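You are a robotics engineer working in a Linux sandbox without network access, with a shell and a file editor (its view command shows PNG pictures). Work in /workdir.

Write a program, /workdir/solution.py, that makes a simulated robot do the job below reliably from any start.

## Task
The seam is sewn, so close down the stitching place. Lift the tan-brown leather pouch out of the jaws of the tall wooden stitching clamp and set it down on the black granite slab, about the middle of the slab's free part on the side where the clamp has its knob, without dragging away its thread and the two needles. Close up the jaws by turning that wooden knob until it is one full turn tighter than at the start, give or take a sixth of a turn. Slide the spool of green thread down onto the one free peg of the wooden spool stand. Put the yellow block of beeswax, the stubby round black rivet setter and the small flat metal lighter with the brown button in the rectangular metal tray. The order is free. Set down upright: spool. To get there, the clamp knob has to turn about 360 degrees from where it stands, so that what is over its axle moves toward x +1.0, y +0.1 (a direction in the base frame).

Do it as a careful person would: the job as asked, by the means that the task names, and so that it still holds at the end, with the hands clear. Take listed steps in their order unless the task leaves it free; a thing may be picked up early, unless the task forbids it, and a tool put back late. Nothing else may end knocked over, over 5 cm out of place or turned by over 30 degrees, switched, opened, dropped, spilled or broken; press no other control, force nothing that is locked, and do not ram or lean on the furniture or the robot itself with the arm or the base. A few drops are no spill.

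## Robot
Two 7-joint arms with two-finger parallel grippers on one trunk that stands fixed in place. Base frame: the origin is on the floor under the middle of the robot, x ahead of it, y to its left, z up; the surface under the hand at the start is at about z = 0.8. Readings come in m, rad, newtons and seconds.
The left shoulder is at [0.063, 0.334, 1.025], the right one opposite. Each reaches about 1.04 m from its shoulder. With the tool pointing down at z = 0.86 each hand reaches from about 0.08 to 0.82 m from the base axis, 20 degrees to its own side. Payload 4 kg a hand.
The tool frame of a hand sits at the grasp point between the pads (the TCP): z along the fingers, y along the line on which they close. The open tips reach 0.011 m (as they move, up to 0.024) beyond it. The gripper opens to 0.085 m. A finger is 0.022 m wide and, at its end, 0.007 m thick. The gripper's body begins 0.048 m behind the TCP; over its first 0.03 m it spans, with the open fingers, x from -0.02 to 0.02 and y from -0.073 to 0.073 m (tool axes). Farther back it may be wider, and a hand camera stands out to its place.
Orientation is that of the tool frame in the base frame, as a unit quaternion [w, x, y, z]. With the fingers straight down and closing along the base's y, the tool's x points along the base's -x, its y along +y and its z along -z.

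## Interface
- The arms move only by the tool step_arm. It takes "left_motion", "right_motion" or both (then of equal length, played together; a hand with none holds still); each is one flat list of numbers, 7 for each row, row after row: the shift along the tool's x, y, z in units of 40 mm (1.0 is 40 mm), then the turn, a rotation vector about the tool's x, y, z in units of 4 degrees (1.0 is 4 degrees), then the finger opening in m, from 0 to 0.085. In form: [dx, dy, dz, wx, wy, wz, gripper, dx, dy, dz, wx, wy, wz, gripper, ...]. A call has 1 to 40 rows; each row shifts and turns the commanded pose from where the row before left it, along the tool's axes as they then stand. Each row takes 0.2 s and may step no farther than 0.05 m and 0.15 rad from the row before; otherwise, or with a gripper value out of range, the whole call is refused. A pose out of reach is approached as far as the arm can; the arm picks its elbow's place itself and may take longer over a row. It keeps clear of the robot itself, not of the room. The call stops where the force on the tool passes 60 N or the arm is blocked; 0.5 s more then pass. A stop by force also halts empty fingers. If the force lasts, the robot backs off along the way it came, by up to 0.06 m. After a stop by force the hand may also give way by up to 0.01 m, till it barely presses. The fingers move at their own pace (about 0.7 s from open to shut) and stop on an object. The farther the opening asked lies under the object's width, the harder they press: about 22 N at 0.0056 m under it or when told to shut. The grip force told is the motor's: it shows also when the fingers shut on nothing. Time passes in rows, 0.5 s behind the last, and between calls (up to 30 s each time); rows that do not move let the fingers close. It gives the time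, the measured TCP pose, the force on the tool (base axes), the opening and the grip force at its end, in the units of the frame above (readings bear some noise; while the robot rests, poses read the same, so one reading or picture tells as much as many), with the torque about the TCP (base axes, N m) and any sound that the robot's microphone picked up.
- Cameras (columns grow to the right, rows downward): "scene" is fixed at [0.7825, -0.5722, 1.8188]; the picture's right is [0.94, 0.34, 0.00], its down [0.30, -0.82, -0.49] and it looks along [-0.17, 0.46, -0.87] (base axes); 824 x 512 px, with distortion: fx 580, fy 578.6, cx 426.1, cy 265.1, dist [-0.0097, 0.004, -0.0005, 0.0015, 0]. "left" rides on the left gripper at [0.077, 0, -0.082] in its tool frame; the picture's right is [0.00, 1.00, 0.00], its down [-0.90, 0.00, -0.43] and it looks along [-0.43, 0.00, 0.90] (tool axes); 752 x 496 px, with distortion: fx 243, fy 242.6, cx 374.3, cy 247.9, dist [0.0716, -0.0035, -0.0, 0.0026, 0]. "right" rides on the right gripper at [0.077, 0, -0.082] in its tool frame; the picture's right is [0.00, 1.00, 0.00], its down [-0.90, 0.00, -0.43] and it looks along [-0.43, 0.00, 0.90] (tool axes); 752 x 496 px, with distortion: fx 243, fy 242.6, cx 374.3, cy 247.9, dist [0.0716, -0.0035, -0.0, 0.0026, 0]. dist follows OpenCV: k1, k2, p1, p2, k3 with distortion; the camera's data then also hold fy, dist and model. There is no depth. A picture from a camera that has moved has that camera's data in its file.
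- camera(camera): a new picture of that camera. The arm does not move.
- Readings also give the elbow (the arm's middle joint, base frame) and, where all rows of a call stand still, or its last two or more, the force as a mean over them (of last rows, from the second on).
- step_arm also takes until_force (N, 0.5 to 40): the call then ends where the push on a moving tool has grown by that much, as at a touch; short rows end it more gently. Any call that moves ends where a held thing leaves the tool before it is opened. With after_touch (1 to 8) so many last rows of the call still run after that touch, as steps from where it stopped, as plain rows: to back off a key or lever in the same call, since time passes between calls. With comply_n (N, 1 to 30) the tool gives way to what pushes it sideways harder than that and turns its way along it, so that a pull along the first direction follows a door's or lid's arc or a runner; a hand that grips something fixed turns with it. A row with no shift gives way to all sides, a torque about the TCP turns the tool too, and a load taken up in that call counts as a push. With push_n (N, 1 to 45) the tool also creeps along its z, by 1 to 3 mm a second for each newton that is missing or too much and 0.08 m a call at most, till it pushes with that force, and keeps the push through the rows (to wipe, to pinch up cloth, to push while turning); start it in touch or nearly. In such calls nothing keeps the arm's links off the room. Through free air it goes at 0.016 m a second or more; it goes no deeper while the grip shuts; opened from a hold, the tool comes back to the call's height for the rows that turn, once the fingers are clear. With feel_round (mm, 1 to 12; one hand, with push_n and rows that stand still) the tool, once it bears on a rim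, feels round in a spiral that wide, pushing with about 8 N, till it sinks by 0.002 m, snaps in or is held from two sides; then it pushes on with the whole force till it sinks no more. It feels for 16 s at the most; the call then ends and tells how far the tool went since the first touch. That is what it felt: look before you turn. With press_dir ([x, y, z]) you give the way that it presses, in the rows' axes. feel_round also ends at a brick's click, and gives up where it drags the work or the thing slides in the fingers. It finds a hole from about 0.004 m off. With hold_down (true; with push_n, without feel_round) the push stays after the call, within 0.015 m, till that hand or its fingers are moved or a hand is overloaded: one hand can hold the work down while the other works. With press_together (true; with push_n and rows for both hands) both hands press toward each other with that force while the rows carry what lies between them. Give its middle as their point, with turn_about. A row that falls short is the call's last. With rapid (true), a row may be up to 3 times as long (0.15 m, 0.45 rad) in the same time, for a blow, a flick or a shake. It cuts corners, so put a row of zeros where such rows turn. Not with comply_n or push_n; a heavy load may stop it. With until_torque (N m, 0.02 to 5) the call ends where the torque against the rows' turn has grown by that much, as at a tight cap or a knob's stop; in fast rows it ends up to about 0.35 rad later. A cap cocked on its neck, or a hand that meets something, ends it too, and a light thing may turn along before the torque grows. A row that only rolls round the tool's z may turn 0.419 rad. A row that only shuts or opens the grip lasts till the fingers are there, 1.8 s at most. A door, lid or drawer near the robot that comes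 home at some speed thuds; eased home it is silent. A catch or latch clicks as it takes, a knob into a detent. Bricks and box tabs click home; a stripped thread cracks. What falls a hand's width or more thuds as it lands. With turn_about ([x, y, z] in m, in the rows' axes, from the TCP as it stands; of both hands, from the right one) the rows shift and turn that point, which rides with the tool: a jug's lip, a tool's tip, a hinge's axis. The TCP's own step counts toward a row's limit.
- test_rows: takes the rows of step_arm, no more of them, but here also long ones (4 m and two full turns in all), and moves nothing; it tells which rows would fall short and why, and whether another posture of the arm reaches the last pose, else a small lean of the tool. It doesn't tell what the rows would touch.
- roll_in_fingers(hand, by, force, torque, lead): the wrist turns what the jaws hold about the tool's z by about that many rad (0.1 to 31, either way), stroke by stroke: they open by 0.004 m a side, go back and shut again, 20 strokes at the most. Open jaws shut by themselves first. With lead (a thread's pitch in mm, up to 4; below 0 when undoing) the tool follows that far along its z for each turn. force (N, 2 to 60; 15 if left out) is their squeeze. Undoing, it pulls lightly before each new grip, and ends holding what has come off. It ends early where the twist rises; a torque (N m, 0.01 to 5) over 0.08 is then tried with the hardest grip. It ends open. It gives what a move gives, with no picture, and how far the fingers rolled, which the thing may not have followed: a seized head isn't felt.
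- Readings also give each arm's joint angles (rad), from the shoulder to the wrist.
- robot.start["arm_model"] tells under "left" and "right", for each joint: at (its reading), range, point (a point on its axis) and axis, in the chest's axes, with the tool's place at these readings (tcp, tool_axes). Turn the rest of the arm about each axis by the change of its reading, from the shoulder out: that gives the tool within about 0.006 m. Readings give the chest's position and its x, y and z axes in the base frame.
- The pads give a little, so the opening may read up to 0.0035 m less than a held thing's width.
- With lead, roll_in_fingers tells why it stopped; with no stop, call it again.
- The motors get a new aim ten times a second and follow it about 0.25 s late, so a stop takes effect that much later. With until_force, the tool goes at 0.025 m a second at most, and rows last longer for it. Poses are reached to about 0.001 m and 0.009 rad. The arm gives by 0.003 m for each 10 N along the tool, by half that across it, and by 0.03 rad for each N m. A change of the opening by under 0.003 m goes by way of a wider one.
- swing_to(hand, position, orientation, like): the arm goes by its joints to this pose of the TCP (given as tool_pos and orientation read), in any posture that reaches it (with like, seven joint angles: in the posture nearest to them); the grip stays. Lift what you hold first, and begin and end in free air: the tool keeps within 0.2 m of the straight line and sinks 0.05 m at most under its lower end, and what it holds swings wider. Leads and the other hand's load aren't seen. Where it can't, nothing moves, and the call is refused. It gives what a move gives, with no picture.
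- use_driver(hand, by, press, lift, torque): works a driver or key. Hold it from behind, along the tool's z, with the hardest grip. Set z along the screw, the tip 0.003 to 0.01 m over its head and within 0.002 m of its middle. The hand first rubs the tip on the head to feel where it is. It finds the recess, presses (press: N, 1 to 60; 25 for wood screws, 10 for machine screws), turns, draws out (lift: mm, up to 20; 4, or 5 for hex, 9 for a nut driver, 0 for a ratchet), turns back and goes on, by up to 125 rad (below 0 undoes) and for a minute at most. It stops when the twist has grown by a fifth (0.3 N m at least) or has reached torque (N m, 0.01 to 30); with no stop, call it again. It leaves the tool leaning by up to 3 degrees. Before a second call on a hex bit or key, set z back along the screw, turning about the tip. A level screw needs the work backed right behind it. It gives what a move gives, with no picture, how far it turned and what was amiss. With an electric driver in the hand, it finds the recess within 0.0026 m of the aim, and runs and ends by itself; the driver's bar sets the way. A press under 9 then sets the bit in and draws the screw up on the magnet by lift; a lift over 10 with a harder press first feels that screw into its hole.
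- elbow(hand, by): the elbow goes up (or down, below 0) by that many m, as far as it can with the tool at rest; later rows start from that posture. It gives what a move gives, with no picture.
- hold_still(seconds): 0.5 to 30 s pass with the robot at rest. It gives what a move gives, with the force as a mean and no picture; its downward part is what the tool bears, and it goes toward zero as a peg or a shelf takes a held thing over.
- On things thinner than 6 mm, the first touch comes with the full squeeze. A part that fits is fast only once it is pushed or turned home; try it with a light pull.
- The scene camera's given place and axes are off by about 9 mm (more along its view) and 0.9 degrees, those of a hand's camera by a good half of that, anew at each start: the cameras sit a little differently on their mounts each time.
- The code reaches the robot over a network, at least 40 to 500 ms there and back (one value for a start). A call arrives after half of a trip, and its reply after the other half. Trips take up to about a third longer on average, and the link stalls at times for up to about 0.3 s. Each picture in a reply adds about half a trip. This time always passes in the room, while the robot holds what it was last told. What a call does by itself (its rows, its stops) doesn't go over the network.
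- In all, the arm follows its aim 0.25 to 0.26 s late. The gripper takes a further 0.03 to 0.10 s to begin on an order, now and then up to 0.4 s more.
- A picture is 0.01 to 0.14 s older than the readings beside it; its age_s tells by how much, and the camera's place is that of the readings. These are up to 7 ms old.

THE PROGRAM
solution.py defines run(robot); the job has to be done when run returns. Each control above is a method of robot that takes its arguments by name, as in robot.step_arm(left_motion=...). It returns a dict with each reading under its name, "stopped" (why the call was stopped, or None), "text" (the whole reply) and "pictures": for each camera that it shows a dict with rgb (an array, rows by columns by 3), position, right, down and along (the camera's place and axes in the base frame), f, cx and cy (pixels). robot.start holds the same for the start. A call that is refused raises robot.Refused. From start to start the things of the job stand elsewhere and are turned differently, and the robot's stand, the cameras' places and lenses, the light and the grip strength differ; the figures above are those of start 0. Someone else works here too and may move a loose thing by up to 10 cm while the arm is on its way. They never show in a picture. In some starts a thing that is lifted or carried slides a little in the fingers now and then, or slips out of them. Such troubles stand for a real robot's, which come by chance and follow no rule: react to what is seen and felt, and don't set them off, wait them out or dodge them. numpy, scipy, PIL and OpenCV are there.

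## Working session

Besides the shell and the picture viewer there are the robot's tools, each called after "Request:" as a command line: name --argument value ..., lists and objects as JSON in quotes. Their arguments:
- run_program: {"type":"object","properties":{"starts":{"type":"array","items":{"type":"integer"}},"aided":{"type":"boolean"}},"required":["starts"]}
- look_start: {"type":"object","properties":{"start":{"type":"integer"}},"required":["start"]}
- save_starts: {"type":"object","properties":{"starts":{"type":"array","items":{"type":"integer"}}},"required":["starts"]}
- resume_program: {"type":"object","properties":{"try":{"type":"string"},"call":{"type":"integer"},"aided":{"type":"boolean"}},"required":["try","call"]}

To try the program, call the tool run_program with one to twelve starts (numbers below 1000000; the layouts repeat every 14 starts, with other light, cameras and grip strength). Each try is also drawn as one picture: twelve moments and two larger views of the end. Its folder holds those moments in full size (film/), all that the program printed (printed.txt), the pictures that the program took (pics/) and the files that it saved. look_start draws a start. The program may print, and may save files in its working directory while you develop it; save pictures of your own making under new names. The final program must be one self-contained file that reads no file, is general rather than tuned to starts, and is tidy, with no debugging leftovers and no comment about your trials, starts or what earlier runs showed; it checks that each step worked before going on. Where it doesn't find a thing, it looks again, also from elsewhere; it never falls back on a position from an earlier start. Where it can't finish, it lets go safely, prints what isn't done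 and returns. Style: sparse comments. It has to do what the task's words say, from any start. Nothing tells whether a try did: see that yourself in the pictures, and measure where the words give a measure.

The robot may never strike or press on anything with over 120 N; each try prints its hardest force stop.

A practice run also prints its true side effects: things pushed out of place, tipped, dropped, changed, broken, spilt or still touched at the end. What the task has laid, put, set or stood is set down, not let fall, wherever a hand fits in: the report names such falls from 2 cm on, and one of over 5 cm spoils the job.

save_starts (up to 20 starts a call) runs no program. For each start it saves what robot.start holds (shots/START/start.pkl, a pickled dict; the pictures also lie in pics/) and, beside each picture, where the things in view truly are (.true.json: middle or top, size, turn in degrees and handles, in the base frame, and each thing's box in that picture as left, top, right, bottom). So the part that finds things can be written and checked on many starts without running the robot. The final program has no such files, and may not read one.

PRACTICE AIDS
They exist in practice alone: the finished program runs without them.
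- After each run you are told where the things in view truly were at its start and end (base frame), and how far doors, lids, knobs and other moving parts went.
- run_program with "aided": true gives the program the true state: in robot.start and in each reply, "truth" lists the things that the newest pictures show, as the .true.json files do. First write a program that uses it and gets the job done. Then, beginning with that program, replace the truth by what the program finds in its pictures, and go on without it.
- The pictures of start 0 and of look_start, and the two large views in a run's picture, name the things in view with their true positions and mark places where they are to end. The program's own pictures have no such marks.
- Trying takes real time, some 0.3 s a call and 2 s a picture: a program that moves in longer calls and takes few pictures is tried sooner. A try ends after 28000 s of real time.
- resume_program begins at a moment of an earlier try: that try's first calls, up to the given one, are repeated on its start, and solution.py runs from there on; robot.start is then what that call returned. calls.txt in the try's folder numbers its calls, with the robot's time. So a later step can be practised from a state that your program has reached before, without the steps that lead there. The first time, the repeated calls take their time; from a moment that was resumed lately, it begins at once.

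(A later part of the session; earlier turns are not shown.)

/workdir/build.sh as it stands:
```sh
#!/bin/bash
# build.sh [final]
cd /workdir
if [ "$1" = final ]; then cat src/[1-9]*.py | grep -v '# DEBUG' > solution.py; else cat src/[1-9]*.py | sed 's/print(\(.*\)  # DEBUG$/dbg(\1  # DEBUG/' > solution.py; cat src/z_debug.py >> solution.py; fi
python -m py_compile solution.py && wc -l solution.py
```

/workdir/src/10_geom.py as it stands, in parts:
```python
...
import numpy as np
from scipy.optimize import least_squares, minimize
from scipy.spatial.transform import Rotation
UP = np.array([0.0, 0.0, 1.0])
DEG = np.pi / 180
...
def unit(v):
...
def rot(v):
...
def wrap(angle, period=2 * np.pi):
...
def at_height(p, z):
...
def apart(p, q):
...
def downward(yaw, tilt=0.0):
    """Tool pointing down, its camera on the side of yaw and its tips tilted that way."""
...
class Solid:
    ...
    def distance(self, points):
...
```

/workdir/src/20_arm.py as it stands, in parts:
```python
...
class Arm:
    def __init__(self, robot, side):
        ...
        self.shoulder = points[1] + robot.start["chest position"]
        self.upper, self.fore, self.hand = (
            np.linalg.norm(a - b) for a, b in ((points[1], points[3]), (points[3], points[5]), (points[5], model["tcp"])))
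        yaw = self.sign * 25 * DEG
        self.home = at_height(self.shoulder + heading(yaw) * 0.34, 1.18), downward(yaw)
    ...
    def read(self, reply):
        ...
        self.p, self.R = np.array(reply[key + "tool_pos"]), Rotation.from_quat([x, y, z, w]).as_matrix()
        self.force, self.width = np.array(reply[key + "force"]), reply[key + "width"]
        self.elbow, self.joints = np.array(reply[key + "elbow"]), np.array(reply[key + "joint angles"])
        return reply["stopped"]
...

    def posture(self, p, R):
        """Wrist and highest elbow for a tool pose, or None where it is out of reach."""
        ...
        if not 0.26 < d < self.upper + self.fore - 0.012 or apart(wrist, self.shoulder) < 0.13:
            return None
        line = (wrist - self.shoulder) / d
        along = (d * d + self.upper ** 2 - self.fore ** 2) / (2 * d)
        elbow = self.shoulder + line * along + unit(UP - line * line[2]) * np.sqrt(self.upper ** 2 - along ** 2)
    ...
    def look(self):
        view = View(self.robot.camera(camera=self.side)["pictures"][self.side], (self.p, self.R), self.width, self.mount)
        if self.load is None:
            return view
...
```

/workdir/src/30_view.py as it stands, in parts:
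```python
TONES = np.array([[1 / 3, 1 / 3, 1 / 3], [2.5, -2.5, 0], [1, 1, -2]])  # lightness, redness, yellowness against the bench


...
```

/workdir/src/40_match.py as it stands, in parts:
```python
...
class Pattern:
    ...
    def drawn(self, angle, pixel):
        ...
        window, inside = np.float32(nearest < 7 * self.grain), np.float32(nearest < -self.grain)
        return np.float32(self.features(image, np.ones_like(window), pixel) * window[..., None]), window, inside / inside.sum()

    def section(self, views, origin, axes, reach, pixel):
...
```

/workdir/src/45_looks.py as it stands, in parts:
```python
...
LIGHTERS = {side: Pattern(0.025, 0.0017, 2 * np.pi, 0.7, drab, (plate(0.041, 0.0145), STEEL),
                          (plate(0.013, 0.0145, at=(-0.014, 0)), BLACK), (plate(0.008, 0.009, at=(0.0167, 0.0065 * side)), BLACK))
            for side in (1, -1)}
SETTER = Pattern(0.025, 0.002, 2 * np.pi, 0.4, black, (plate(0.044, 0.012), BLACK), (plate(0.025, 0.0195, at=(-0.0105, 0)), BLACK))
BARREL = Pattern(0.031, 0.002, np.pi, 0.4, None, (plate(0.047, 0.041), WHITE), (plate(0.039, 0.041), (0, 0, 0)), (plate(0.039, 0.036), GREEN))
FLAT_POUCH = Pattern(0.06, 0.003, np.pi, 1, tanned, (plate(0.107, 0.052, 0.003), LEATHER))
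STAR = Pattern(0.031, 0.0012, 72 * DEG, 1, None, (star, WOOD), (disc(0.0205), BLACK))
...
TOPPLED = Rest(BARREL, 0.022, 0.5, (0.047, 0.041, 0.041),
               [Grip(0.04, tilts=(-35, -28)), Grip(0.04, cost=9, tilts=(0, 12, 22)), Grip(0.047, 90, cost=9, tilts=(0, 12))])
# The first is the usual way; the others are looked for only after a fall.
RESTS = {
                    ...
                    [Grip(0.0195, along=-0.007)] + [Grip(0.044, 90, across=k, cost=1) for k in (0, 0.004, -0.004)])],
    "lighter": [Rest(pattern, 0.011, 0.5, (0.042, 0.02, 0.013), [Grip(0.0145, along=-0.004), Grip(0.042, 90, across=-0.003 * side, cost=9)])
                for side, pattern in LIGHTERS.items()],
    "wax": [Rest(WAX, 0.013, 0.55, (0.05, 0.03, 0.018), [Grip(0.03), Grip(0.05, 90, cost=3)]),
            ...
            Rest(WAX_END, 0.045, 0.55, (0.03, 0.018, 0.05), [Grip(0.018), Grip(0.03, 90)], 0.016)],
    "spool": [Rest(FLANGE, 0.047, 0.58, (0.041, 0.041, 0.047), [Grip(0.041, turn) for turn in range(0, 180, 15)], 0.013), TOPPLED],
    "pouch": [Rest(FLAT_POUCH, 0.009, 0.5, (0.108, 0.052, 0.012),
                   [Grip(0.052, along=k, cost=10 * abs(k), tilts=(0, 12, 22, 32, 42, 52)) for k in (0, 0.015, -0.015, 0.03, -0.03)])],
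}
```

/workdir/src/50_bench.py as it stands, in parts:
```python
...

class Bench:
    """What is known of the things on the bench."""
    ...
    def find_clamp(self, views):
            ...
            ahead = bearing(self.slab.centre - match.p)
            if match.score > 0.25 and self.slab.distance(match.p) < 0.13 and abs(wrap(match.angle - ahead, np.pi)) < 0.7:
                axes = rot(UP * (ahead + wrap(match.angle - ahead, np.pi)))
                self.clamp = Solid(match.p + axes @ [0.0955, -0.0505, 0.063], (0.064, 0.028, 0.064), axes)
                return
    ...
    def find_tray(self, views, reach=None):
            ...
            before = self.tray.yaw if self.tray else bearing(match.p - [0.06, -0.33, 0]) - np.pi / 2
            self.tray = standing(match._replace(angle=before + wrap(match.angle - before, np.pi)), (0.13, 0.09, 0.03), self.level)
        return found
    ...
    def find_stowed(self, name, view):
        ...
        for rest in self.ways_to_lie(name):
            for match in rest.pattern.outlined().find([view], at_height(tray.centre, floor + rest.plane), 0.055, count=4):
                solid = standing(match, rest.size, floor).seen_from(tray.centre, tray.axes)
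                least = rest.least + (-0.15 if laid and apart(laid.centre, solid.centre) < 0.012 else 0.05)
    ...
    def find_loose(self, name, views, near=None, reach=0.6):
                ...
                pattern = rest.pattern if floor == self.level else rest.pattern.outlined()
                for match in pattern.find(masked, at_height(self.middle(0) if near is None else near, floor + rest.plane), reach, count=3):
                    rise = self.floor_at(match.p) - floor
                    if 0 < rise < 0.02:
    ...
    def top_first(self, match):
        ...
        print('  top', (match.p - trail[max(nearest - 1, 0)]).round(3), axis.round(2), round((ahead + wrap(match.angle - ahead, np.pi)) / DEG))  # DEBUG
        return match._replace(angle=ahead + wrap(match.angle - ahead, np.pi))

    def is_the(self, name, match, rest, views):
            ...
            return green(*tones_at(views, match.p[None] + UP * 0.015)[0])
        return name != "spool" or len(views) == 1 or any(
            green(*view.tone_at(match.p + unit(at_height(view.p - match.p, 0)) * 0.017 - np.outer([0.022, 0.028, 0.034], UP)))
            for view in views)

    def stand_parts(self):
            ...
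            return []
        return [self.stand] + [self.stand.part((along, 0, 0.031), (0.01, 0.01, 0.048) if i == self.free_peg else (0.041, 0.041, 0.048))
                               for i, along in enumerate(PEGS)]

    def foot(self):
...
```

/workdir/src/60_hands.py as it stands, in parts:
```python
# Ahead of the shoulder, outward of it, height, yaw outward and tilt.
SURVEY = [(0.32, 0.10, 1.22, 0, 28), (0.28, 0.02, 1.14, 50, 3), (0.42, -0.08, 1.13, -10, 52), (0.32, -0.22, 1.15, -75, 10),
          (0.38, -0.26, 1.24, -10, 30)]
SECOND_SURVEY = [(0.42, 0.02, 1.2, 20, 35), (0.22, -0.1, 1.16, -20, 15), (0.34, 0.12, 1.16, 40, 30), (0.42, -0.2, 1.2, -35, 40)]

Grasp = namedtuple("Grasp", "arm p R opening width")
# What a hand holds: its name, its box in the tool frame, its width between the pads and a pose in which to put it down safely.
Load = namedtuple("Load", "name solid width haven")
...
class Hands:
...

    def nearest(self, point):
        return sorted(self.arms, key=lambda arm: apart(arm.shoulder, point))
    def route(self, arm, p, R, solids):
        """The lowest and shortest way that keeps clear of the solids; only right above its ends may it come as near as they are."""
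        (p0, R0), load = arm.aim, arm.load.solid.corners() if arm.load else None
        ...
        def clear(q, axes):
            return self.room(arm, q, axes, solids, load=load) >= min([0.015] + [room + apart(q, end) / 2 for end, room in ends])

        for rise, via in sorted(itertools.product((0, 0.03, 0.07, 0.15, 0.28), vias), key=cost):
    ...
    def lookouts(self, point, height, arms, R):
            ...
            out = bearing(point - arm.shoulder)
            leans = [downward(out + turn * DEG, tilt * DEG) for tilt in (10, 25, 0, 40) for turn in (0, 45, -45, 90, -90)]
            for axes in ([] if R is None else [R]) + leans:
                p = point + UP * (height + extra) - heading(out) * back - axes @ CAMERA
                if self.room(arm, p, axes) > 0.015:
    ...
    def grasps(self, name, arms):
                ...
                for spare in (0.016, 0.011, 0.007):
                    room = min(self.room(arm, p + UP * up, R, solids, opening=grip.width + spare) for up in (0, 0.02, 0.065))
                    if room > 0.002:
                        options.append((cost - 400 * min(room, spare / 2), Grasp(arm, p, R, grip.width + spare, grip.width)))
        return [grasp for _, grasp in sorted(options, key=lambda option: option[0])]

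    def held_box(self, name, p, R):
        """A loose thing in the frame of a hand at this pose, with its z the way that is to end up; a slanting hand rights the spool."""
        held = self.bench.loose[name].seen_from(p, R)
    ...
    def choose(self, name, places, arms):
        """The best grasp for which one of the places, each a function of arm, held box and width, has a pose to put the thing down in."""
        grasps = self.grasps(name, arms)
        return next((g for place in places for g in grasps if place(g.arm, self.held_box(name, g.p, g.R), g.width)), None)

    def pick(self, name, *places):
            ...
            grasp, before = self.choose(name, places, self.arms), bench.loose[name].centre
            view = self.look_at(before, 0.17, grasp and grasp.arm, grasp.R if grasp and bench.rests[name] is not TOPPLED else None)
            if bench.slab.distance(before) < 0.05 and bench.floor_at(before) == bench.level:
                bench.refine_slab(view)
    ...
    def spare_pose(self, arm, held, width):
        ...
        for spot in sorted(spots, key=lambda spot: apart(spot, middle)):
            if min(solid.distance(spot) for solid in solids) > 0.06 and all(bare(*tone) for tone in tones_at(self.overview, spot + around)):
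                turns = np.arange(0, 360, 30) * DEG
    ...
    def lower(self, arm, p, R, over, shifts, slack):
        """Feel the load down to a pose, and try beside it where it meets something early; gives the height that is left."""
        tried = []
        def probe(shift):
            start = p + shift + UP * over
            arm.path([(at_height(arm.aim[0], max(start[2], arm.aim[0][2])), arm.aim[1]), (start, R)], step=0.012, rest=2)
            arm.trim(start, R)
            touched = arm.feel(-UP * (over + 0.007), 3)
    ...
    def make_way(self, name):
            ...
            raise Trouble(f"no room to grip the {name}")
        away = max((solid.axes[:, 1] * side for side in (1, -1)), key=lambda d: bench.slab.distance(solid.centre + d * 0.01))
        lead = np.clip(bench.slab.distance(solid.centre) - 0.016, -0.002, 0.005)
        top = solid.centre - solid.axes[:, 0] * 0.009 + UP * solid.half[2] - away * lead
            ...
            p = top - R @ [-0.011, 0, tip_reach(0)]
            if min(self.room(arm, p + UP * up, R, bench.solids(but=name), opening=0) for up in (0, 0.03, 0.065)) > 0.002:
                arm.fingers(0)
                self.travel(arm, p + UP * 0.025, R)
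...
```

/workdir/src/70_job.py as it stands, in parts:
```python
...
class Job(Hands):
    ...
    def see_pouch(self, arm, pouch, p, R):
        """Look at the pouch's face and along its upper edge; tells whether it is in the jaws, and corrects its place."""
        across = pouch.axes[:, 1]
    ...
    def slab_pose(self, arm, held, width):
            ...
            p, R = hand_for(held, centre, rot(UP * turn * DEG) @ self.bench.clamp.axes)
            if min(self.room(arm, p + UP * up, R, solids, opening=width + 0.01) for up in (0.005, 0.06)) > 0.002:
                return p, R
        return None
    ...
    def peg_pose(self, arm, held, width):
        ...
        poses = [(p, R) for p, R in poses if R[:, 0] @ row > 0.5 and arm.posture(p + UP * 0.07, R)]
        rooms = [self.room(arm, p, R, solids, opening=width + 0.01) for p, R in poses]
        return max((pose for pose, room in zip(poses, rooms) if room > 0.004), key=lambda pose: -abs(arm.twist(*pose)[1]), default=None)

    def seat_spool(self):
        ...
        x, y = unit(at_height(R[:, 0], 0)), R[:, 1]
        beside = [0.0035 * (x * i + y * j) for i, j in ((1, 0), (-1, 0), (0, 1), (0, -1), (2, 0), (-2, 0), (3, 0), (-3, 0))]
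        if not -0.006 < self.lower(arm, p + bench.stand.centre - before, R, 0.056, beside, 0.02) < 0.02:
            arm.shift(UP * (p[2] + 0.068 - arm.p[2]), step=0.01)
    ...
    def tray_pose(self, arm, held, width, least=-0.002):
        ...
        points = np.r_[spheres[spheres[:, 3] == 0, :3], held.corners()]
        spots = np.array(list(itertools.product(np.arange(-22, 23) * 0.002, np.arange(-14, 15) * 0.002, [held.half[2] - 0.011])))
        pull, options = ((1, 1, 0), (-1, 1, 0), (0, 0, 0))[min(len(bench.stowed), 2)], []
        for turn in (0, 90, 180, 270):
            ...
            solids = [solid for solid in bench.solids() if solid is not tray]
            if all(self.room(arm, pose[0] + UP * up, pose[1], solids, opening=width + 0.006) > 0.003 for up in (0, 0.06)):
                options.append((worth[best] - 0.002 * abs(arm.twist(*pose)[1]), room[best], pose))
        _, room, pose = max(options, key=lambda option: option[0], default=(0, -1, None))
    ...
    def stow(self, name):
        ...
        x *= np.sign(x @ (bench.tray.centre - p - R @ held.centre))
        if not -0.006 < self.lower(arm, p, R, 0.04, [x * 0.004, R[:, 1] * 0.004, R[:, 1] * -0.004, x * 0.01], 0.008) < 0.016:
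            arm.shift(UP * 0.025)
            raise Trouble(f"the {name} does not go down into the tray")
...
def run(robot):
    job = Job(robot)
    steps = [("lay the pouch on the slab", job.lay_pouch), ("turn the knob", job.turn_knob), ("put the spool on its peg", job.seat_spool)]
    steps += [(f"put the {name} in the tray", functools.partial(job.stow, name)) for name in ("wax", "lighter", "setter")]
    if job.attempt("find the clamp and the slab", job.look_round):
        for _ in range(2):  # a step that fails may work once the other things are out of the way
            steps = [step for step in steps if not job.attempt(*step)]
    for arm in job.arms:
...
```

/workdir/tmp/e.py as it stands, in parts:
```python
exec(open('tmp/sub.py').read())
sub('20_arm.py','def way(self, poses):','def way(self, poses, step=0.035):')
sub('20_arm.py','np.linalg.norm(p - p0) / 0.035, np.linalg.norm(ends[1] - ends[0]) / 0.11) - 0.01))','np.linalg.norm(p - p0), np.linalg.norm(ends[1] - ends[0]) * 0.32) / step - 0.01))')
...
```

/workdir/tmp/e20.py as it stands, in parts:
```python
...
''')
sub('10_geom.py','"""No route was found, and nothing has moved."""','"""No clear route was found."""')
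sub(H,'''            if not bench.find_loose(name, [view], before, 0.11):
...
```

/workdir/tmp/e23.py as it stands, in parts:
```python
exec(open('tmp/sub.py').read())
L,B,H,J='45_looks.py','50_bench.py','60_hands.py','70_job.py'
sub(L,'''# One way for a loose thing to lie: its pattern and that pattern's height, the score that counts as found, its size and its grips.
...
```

```bash
cd /workdir && cp -r src tmp/src_before_tidy && python - <<'EOF'
exec(open('/workdir/tmp/sub.py').read())
sub('10_geom.py','import least_squares, minimize','import least_squares')
sub('20_arm.py','''        self.upper, self.fore, self.hand = (
            np.linalg.norm(a - b) for a, b in ((points[1], points[3]), (points[3], points[5]), (points[5], model["tcp"])))
''','''        self.upper, self.fore, self.hand = np.linalg.norm(np.diff([*points[1::2], model["tcp"]], axis=0), axis=1)
''')
sub('20_arm.py','''        self.force, self.width = np.array(reply[key + "force"]), reply[key + "width"]
''','''        self.width = reply[key + "width"]
        self.force = np.array(reply[key + "force"])  # DEBUG
''')
sub('20_arm.py','''        view = View(self.robot.camera(camera=self.side)["pictures"][self.side], (self.p, self.R), self.width, self.mount)
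''','''        picture = self.robot.camera(camera=self.side)["pictures"][self.side]
        view = View(picture, (self.p, self.R), self.width, self.mount)
''')
sub('30_view.py','''TONES = np.array([[1 / 3, 1 / 3, 1 / 3], [2.5, -2.5, 0], [1, 1, -2]])  # lightness, redness, yellowness against the bench
''','''# Lightness, redness and yellowness, measured against the bench.
TONES = np.array([[1 / 3, 1 / 3, 1 / 3], [2.5, -2.5, 0], [1, 1, -2]])
''')
sub('40_match.py','''        return np.float32(self.features(image, np.ones_like(window), pixel) * window[..., None]), window, inside / inside.sum()
''','''        template = np.float32(self.features(image, np.ones_like(window), pixel) * window[..., None])
        return template, window, inside / inside.sum()
''')
sub('45_looks.py','''                          (plate(0.013, 0.0145, at=(-0.014, 0)), BLACK), (plate(0.008, 0.009, at=(0.0167, 0.0065 * side)), BLACK))
''','''                          (plate(0.013, 0.0145, at=(-0.014, 0)), BLACK),
                          (plate(0.008, 0.009, at=(0.0167, 0.0065 * side)), BLACK))
''')
sub('45_looks.py','''(plate(0.044, 0.012), BLACK), (plate(0.025''','''(plate(0.044, 0.012), BLACK),
                 (plate(0.025''')
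sub('45_looks.py','''(plate(0.039, 0.041), (0, 0, 0)), (plate(0.039, 0.036)''','''(plate(0.039, 0.041), (0, 0, 0)),
                 (plate(0.039, 0.036)''')
sub('45_looks.py','''Grip(0.04, cost=9, tilts=(0, 12, 22)), Grip(0.047''','''Grip(0.04, cost=9, tilts=(0, 12, 22)),
                Grip(0.047''')
sub('45_looks.py','''(0.042, 0.02, 0.013), [Grip(0.0145''','''(0.042, 0.02, 0.013),
                     [Grip(0.0145''')
sub('45_looks.py','''for turn in range(0, 180, 15)], 0.013), TOPPLED],''','''for turn in range(0, 180, 15)], 0.013),
              TOPPLED],''')
sub('45_looks.py','''tilts=(0, 12, 22, 32, 42, 52)) for k in''','''tilts=(0, 12, 22, 32, 42, 52))
                    for k in''')
sub('50_bench.py','''            if match.score > 0.25 and self.slab.distance(match.p) < 0.13 and abs(wrap(match.angle - ahead, np.pi)) < 0.7:
                axes = rot(UP * (ahead + wrap(match.angle - ahead, np.pi)))
''','''            yaw = facing(match, ahead).angle
            if match.score > 0.25 and self.slab.distance(match.p) < 0.13 and abs(yaw - ahead) < 0.7:
                axes = rot(UP * yaw)
''')
sub('50_bench.py','''standing(match._replace(angle=before + wrap(match.angle - before, np.pi)), (0.13''','''standing(facing(match, before), (0.13''')
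sub('50_bench.py','''        return match._replace(angle=ahead + wrap(match.angle - ahead, np.pi))
''','''        return facing(match, ahead)
''')
sub('50_bench.py','''class Bench:''','''def facing(match, angle):
    """The match of a thing with like ends, turned end for end if it then points nearer to this angle."""
    return match._replace(angle=angle + wrap(match.angle - angle, np.pi))


class Bench:''')
sub('50_bench.py','''            for match in rest.pattern.outlined().find([view], at_height(tray.centre, floor + rest.plane), 0.055, count=4):
''','''            origin = at_height(tray.centre, floor + rest.plane)
            for match in rest.pattern.outlined().find([view], origin, 0.055, count=4):
''')
sub('50_bench.py','''                for match in pattern.find(masked, at_height(self.middle(0) if near is None else near, floor + rest.plane), reach, count=3):
''','''                origin = at_height(self.middle(0) if near is None else near, floor + rest.plane)
                for match in pattern.find(masked, origin, reach, count=3):
''')
sub('50_bench.py','''        return name != "spool" or len(views) == 1 or any(
            green(*view.tone_at(match.p + unit(at_height(view.p - match.p, 0)) * 0.017 - np.outer([0.022, 0.028, 0.034], UP)))
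            for view in views)
''','''        core = match.p - np.outer([0.022, 0.028, 0.034], UP)
        return name != "spool" or len(views) == 1 or any(
            green(*view.tone_at(core + unit(at_height(view.p - match.p, 0)) * 0.017)) for view in views)
''')
sub('50_bench.py','''        return [self.stand] + [self.stand.part((along, 0, 0.031), (0.01, 0.01, 0.048) if i == self.free_peg else (0.041, 0.041, 0.048))
                               for i, along in enumerate(PEGS)]
''','''        widths = [0.01 if i == self.free_peg else 0.041 for i in range(len(PEGS))]
        return [self.stand] + [self.stand.part((along, 0, 0.031), (w, w, 0.048)) for along, w in zip(PEGS, widths)]
''')
sub('60_hands.py','''(0.42, -0.08, 1.13, -10, 52), (0.32, -0.22, 1.15, -75, 10),
          (0.38''','''(0.42, -0.08, 1.13, -10, 52),
          (0.32, -0.22, 1.15, -75, 10), (0.38''')
sub('60_hands.py','''(0.34, 0.12, 1.16, 40, 30), (0.42, -0.2''','''(0.34, 0.12, 1.16, 40, 30),
                 (0.42, -0.2''')
sub('60_hands.py','''# What a hand holds: its name, its box in the tool frame, its width between the pads and a pose in which to put it down safely.''',
'''# What a hand holds: its name, its box in the tool frame, its width and a pose in which to put it down safely.''')
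sub('60_hands.py','''The lowest and shortest way that keeps clear of the solids; only right above its ends may it come as near as they are.''',
'''The lowest and shortest way that keeps clear of the solids, or at its ends as clear as these are.''')
sub('60_hands.py','''            return self.room(arm, q, axes, solids, load=load) >= min([0.015] + [room + apart(q, end) / 2 for end, room in ends])
''','''            needed = min([0.015] + [room + apart(q, end) / 2 for end, room in ends])
            return self.room(arm, q, axes, solids, load=load) >= needed
''')
sub('60_hands.py','''            leans = [downward(out + turn * DEG, tilt * DEG) for tilt in (10, 25, 0, 40) for turn in (0, 45, -45, 90, -90)]
''','''            leans = [downward(out + turn * DEG, tilt * DEG)
                     for tilt in (10, 25, 0, 40) for turn in (0, 45, -45, 90, -90)]
''')
sub('60_hands.py','''    def nearest(self, point):''','''    def room_over(self, arm, p, R, rises, opening, solids=None):
        """The least room at these heights over a pose."""
        return min(self.room(arm, p + UP * rise, R, solids, opening=opening) for rise in rises)

    def nearest(self, point):''')
sub('60_hands.py','''                    room = min(self.room(arm, p + UP * up, R, solids, opening=grip.width + spare) for up in (0, 0.02, 0.065))
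                    if room > 0.002:
                        options.append((cost - 400 * min(room, spare / 2), Grasp(arm, p, R, grip.width + spare, grip.width)))
''','''                    grasp = Grasp(arm, p, R, grip.width + spare, grip.width)
                    room = self.room_over(arm, p, R, (0, 0.02, 0.065), grasp.opening, solids)
                    if room > 0.002:
                        options.append((cost - 400 * min(room, spare / 2), grasp))
''')
sub('60_hands.py','''A loose thing in the frame of a hand at this pose, with its z the way that is to end up; a slanting hand rights the spool.''',
'''A loose thing in the frame of a hand at this pose, its z to end up upward; a slanting hand rights a spool.''')
sub('60_hands.py','''        """The best grasp for which one of the places, each a function of arm, held box and width, has a pose to put the thing down in."""
        grasps = self.grasps(name, arms)
        return next((g for place in places for g in grasps if place(g.arm, self.held_box(name, g.p, g.R), g.width)), None)
''','''        """The best grasp that serves one of the places; a place gives a pose to put a held box down in, or None."""
        for place, grasp in itertools.product(places, self.grasps(name, arms)):
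            if place(grasp.arm, self.held_box(name, grasp.p, grasp.R), grasp.width):
                return grasp
        return None
''')
sub('60_hands.py','''            view = self.look_at(before, 0.17, grasp and grasp.arm, grasp.R if grasp and bench.rests[name] is not TOPPLED else None)
''','''            R = grasp.R if grasp and bench.rests[name] is not TOPPLED else None
            view = self.look_at(before, 0.17, grasp and grasp.arm, R)
''')
cut('60_hands.py','''            if min(solid.distance(spot) for solid in solids) > 0.06 and''','''        return None

    def fetch''','''            if min(solid.distance(spot) for solid in solids) < 0.06:
                continue
            if not all(bare(*tone) for tone in tones_at(self.overview, spot + around)):
                continue
            turns = np.arange(0, 360, 30) * DEG
            if is_toppled(held):
                turns = [t for t in turns if self.room_over(arm, spot, downward(t, -35 * DEG), [0.025], 0.056) > 0.005]
            poses = [hand_for(held, spot + UP * held.half[2], rot(UP * turn)) for turn in turns]
            poses = [(p, R) for p, R in poses if self.room_over(arm, p, R, (0, 0.06), width + 0.01) > 0.01]
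            if poses:
                return arm.easiest(poses)
''')
sub('20_arm.py','''    def posture(self, p, R):''','''    def easiest(self, poses):
        return min(poses, key=lambda pose: abs(self.twist(*pose)[1]), default=None)

    def posture(self, p, R):''')
sub('60_hands.py','''Feel the load down to a pose, and try beside it where it meets something early; gives the height that is left.''',
'''Feel the load down to a pose, and beside it if it meets something early; gives the height that is left.''')
sub('60_hands.py','''            arm.path([(at_height(arm.aim[0], max(start[2], arm.aim[0][2])), arm.aim[1]), (start, R)], step=0.012, rest=2)
''','''            raised = at_height(arm.aim[0], max(start[2], arm.aim[0][2]))
            arm.path([(raised, arm.aim[1]), (start, R)], step=0.012, rest=2)
''')
sub('60_hands.py','''        away = max((solid.axes[:, 1] * side for side in (1, -1)), key=lambda d: bench.slab.distance(solid.centre + d * 0.01))
''','''        away = max(solid.axes[:, 1], -solid.axes[:, 1], key=lambda d: bench.slab.distance(solid.centre + d * 0.01))
''')
sub('60_hands.py','''            if min(self.room(arm, p + UP * up, R, bench.solids(but=name), opening=0) for up in (0, 0.03, 0.065)) > 0.002:
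''','''            if self.room_over(arm, p, R, (0, 0.03, 0.065), 0, bench.solids(but=name)) > 0.002:
''')
sub('70_job.py','''Look at the pouch's face and along its upper edge; tells whether it is in the jaws, and corrects its place.''',
'''Look at the pouch's face and upper edge; tells whether it is in the jaws, and corrects its place.''')
sub('70_job.py','''            if min(self.room(arm, p + UP * up, R, solids, opening=width + 0.01) for up in (0.005, 0.06)) > 0.002:
''','''            if self.room_over(arm, p, R, (0.005, 0.06), width + 0.01, solids) > 0.002:
''')
sub('70_job.py','''        rooms = [self.room(arm, p, R, solids, opening=width + 0.01) for p, R in poses]
        return max((pose for pose, room in zip(poses, rooms) if room > 0.004), key=lambda pose: -abs(arm.twist(*pose)[1]), default=None)
''','''        return arm.easiest([(p, R) for p, R in poses if self.room(arm, p, R, solids, opening=width + 0.01) > 0.004])
''')
sub('70_job.py','''        beside = [0.0035 * (x * i + y * j) for i, j in ((1, 0), (-1, 0), (0, 1), (0, -1), (2, 0), (-2, 0), (3, 0), (-3, 0))]
''','''        beside = [0.0035 * shift for shift in (x, -x, y, -y, 2 * x, -2 * x, 3 * x, -3 * x)]
''')
sub('70_job.py','''        spots = np.array(list(itertools.product(np.arange(-22, 23) * 0.002, np.arange(-14, 15) * 0.002, [held.half[2] - 0.011])))
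''','''        spots = np.array([(i * 0.002, j * 0.002, held.half[2] - 0.011) for i in range(-22, 23) for j in range(-14, 15)])
''')
sub('70_job.py','''            if all(self.room(arm, pose[0] + UP * up, pose[1], solids, opening=width + 0.006) > 0.003 for up in (0, 0.06)):
''','''            if self.room_over(arm, *pose, (0, 0.06), width + 0.006, solids) > 0.003:
''')
sub('70_job.py','''        if not -0.006 < self.lower(arm, p, R, 0.04, [x * 0.004, R[:, 1] * 0.004, R[:, 1] * -0.004, x * 0.01], 0.008) < 0.016:
''','''        beside = [x * 0.004, R[:, 1] * 0.004, R[:, 1] * -0.004, x * 0.01]
        if not -0.006 < self.lower(arm, p, R, 0.04, beside, 0.008) < 0.016:
''')
sub('70_job.py','''job.turn_knob), ("put the spool on its peg", job.seat_spool)]
    steps += [(f"put the {name} in the tray", functools.partial(job.stow, name)) for name in ("wax", "lighter", "setter")]
''','''job.turn_knob),
             ("put the spool on its peg", job.seat_spool)]
    for name in ("wax", "lighter", "setter"):
        steps.append((f"put the {name} in the tray", functools.partial(job.stow, name)))
''')
EOF
./build.sh final; awk '{ if (length($0) > 120) print FNR": "length($0)": "$0 }' solution.py; python tmp/unused.py; grep -n -e 'print(' -e '#' solution.py; ./build.sh; head -20 tmp/t12.py
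```

```text
1464 solution.py
610: 121:     "spool": [Rest(FLANGE, 0.047, 0.58, (0.041, 0.041, 0.047), [Grip(0.041, turn) for turn in range(0, 180, 15)], 0.013),
unused def run
grey {'light'}
drab {'light'}
waxen {'light'}
white {'yellow'}
green {'yellow'}
tanned {'light'}
attrs set()
202:            way += way[-1:] if n else []  # a pause, so that the corner is not cut
280:# Lightness, redness and yellowness, measured against the bench.
593:# One way for a loose thing to lie: its pattern and that pattern's height, the score that counts as found, its size,
594:# its grips and how far above its base the finger tips stay.
600:# The first is the usual way; the others are looked for only after a fall.
796:# Ahead of the shoulder, outward of it, height, yaw outward and tilt.
803:# What a hand holds: its name, its box in the tool frame, its width and a pose in which to put it down safely.
1375:                continue  # the opening fingers would wedge between the long walls
1446:                print(f"While trying to {label}: {trouble}")
1458:        for _ in range(2):  # a step that fails may work once the other things are out of the way
1464:        print(f"Not done: {label}")
1511 solution.py
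# kinematic dry run of the routes for every layout
__name__='x'
exec(open('tmp/t2.py').read())
import sys
for n in range(14):
    job=world(n); b=job.bench; b.fallen=set(); out=[]; t0=time.time(); hi=[]
    for a in job.arms:
        a.aim=a.home; a.p,a.R=a.home
        def path(poses,a=a,**k):
            a.aim=poses[-1]; a.p,a.R=a.aim
            if a.load: hi.append(round(max(p[2] for p,R in poses)-0.8,3))
        a.path=path; a.look=lambda:None; a.unwind=lambda:None
    s=b.loose['setter']
    if not job.grasps('setter',job.arms): s.centre-=s.axes[:,1]*0.018*np.sign(s.axes[1,1])
    try:
        pouch=b.clamp.part((0.1473, 0.0345, 0.18), POUCH)
        arm,p,R,down=job.pouch_plan(pouch,job.nearest(b.clamp.centre-EY*0.1)); arm.width=0.04
        job.travel(arm,p - R[:, 2] * 0.07 - EY * 0.06, rot(UP * 28 * DEG) @ R); arm.path([(down[0]+UP*0.08-EY*0.05,down[1])]); arm.width=0.085
        job.look_at(job.pouch_goal(),0.3)
        arm=next(a for a in job.arms if all(a.posture(*job.knob_pose(-5*DEG, back)) for back in (0, 0.08)))
```

```bash
cd /workdir && python - <<'EOF'
exec(open('/workdir/tmp/sub.py').read())
sub('45_looks.py','''(0.041, 0.041, 0.047), [Grip(0.041, turn) for turn in range(0, 180, 15)], 0.013),
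              TOPPLED],''','''(0.041, 0.041, 0.047),
                   [Grip(0.041, turn) for turn in range(0, 180, 15)], 0.013), TOPPLED],''')
EOF
./build.sh; time python tmp/t12.py 2>&1 | grep -v '^  ' | cut -c1-200; rm -f dbg.txt looks.pkl
```

```text
1511 solution.py
0 spool [np.float64(0.117)] wax [np.float64(0.085), np.float64(0.08)] lighter [np.float64(0.093), np.float64(0.09)] setter [np.float64(0.085), np.float64(0.08)] 10
1 spool [np.float64(0.119)] wax [np.float64(0.086), np.float64(0.079)] lighter [np.float64(0.094), np.float64(0.088)] setter [np.float64(0.086), np.float64(0.082)] 8
2 spool [np.float64(0.118)] wax [np.float64(0.093), np.float64(0.087)] lighter [np.float64(0.093), np.float64(0.084)] setter relay 25
3 spool [np.float64(0.117)] wax [np.float64(0.093), np.float64(0.087)] lighter [np.float64(0.093), np.float64(0.083)] setter [np.float64(0.085), np.float64(0.077)] 8
4 spool [np.float64(0.118)] wax [np.float64(0.093), np.float64(0.087)] lighter [np.float64(0.093), np.float64(0.087)] setter [np.float64(0.093), np.float64(0.087)] 7
5 spool [np.float64(0.117)] wax [np.float64(0.093), np.float64(0.087)] lighter [np.float64(0.093), np.float64(0.087)] setter [np.float64(0.085), np.float64(0.077)] 9
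6 spool [np.float64(0.117)] wax [np.float64(0.093), np.float64(0.087)] lighter [np.float64(0.093), np.float64(0.087)] setter [np.float64(0.085), np.float64(0.077)] 7
7 spool [np.float64(0.118)] wax [np.float64(0.093), np.float64(0.087)] lighter [np.float64(0.093), np.float64(0.087)] setter [np.float64(0.085), np.float64(0.077)] 5
8 spool [np.float64(0.12)] wax [np.float64(0.094), np.float64(0.088)] lighter [np.float64(0.094), np.float64(0.088)] setter [np.float64(0.086), np.float64(0.077)] 5
9 spool [np.float64(0.118)] wax [np.float64(0.094), np.float64(0.088)] lighter [np.float64(0.094), np.float64(0.088)] setter [np.float64(0.086), np.float64(0.078)] 8
10 spool [np.float64(0.117)] wax [np.float64(0.093), np.float64(0.087)] lighter [np.float64(0.093), np.float64(0.087)] setter [np.float64(0.085), np.float64(0.08)] 8
11 spool [np.float64(0.117)] wax [np.float64(0.115), np.float64(0.078)] lighter [np.float64(0.085), np.float64(0.08)] setter [np.float64(0.085), np.float64(0.08)] 5
12 spool [np.float64(0.118)] wax [np.float64(0.085), np.float64(0.081)] lighter [np.float64(0.093), np.float64(0.087)] setter [np.float64(0.093), np.float64(0.087)] 7
13 spool [np.float64(0.117)] wax [np.float64(0.093), np.float64(0.087)] lighter [np.float64(0.093), np.float64(0.09)] setter [np.float64(0.085), np.float64(0.077)] 7
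real	2m0.094s
user	1m51.164s
sys	0m6.535s
```

```bash
cd /workdir && ./build.sh final && md5sum solution.py && cp solution.py tmp/final_v1.py
```

```text
1464 solution.py
634b9b6840161b113bba37801699ac8b  solution.py
```

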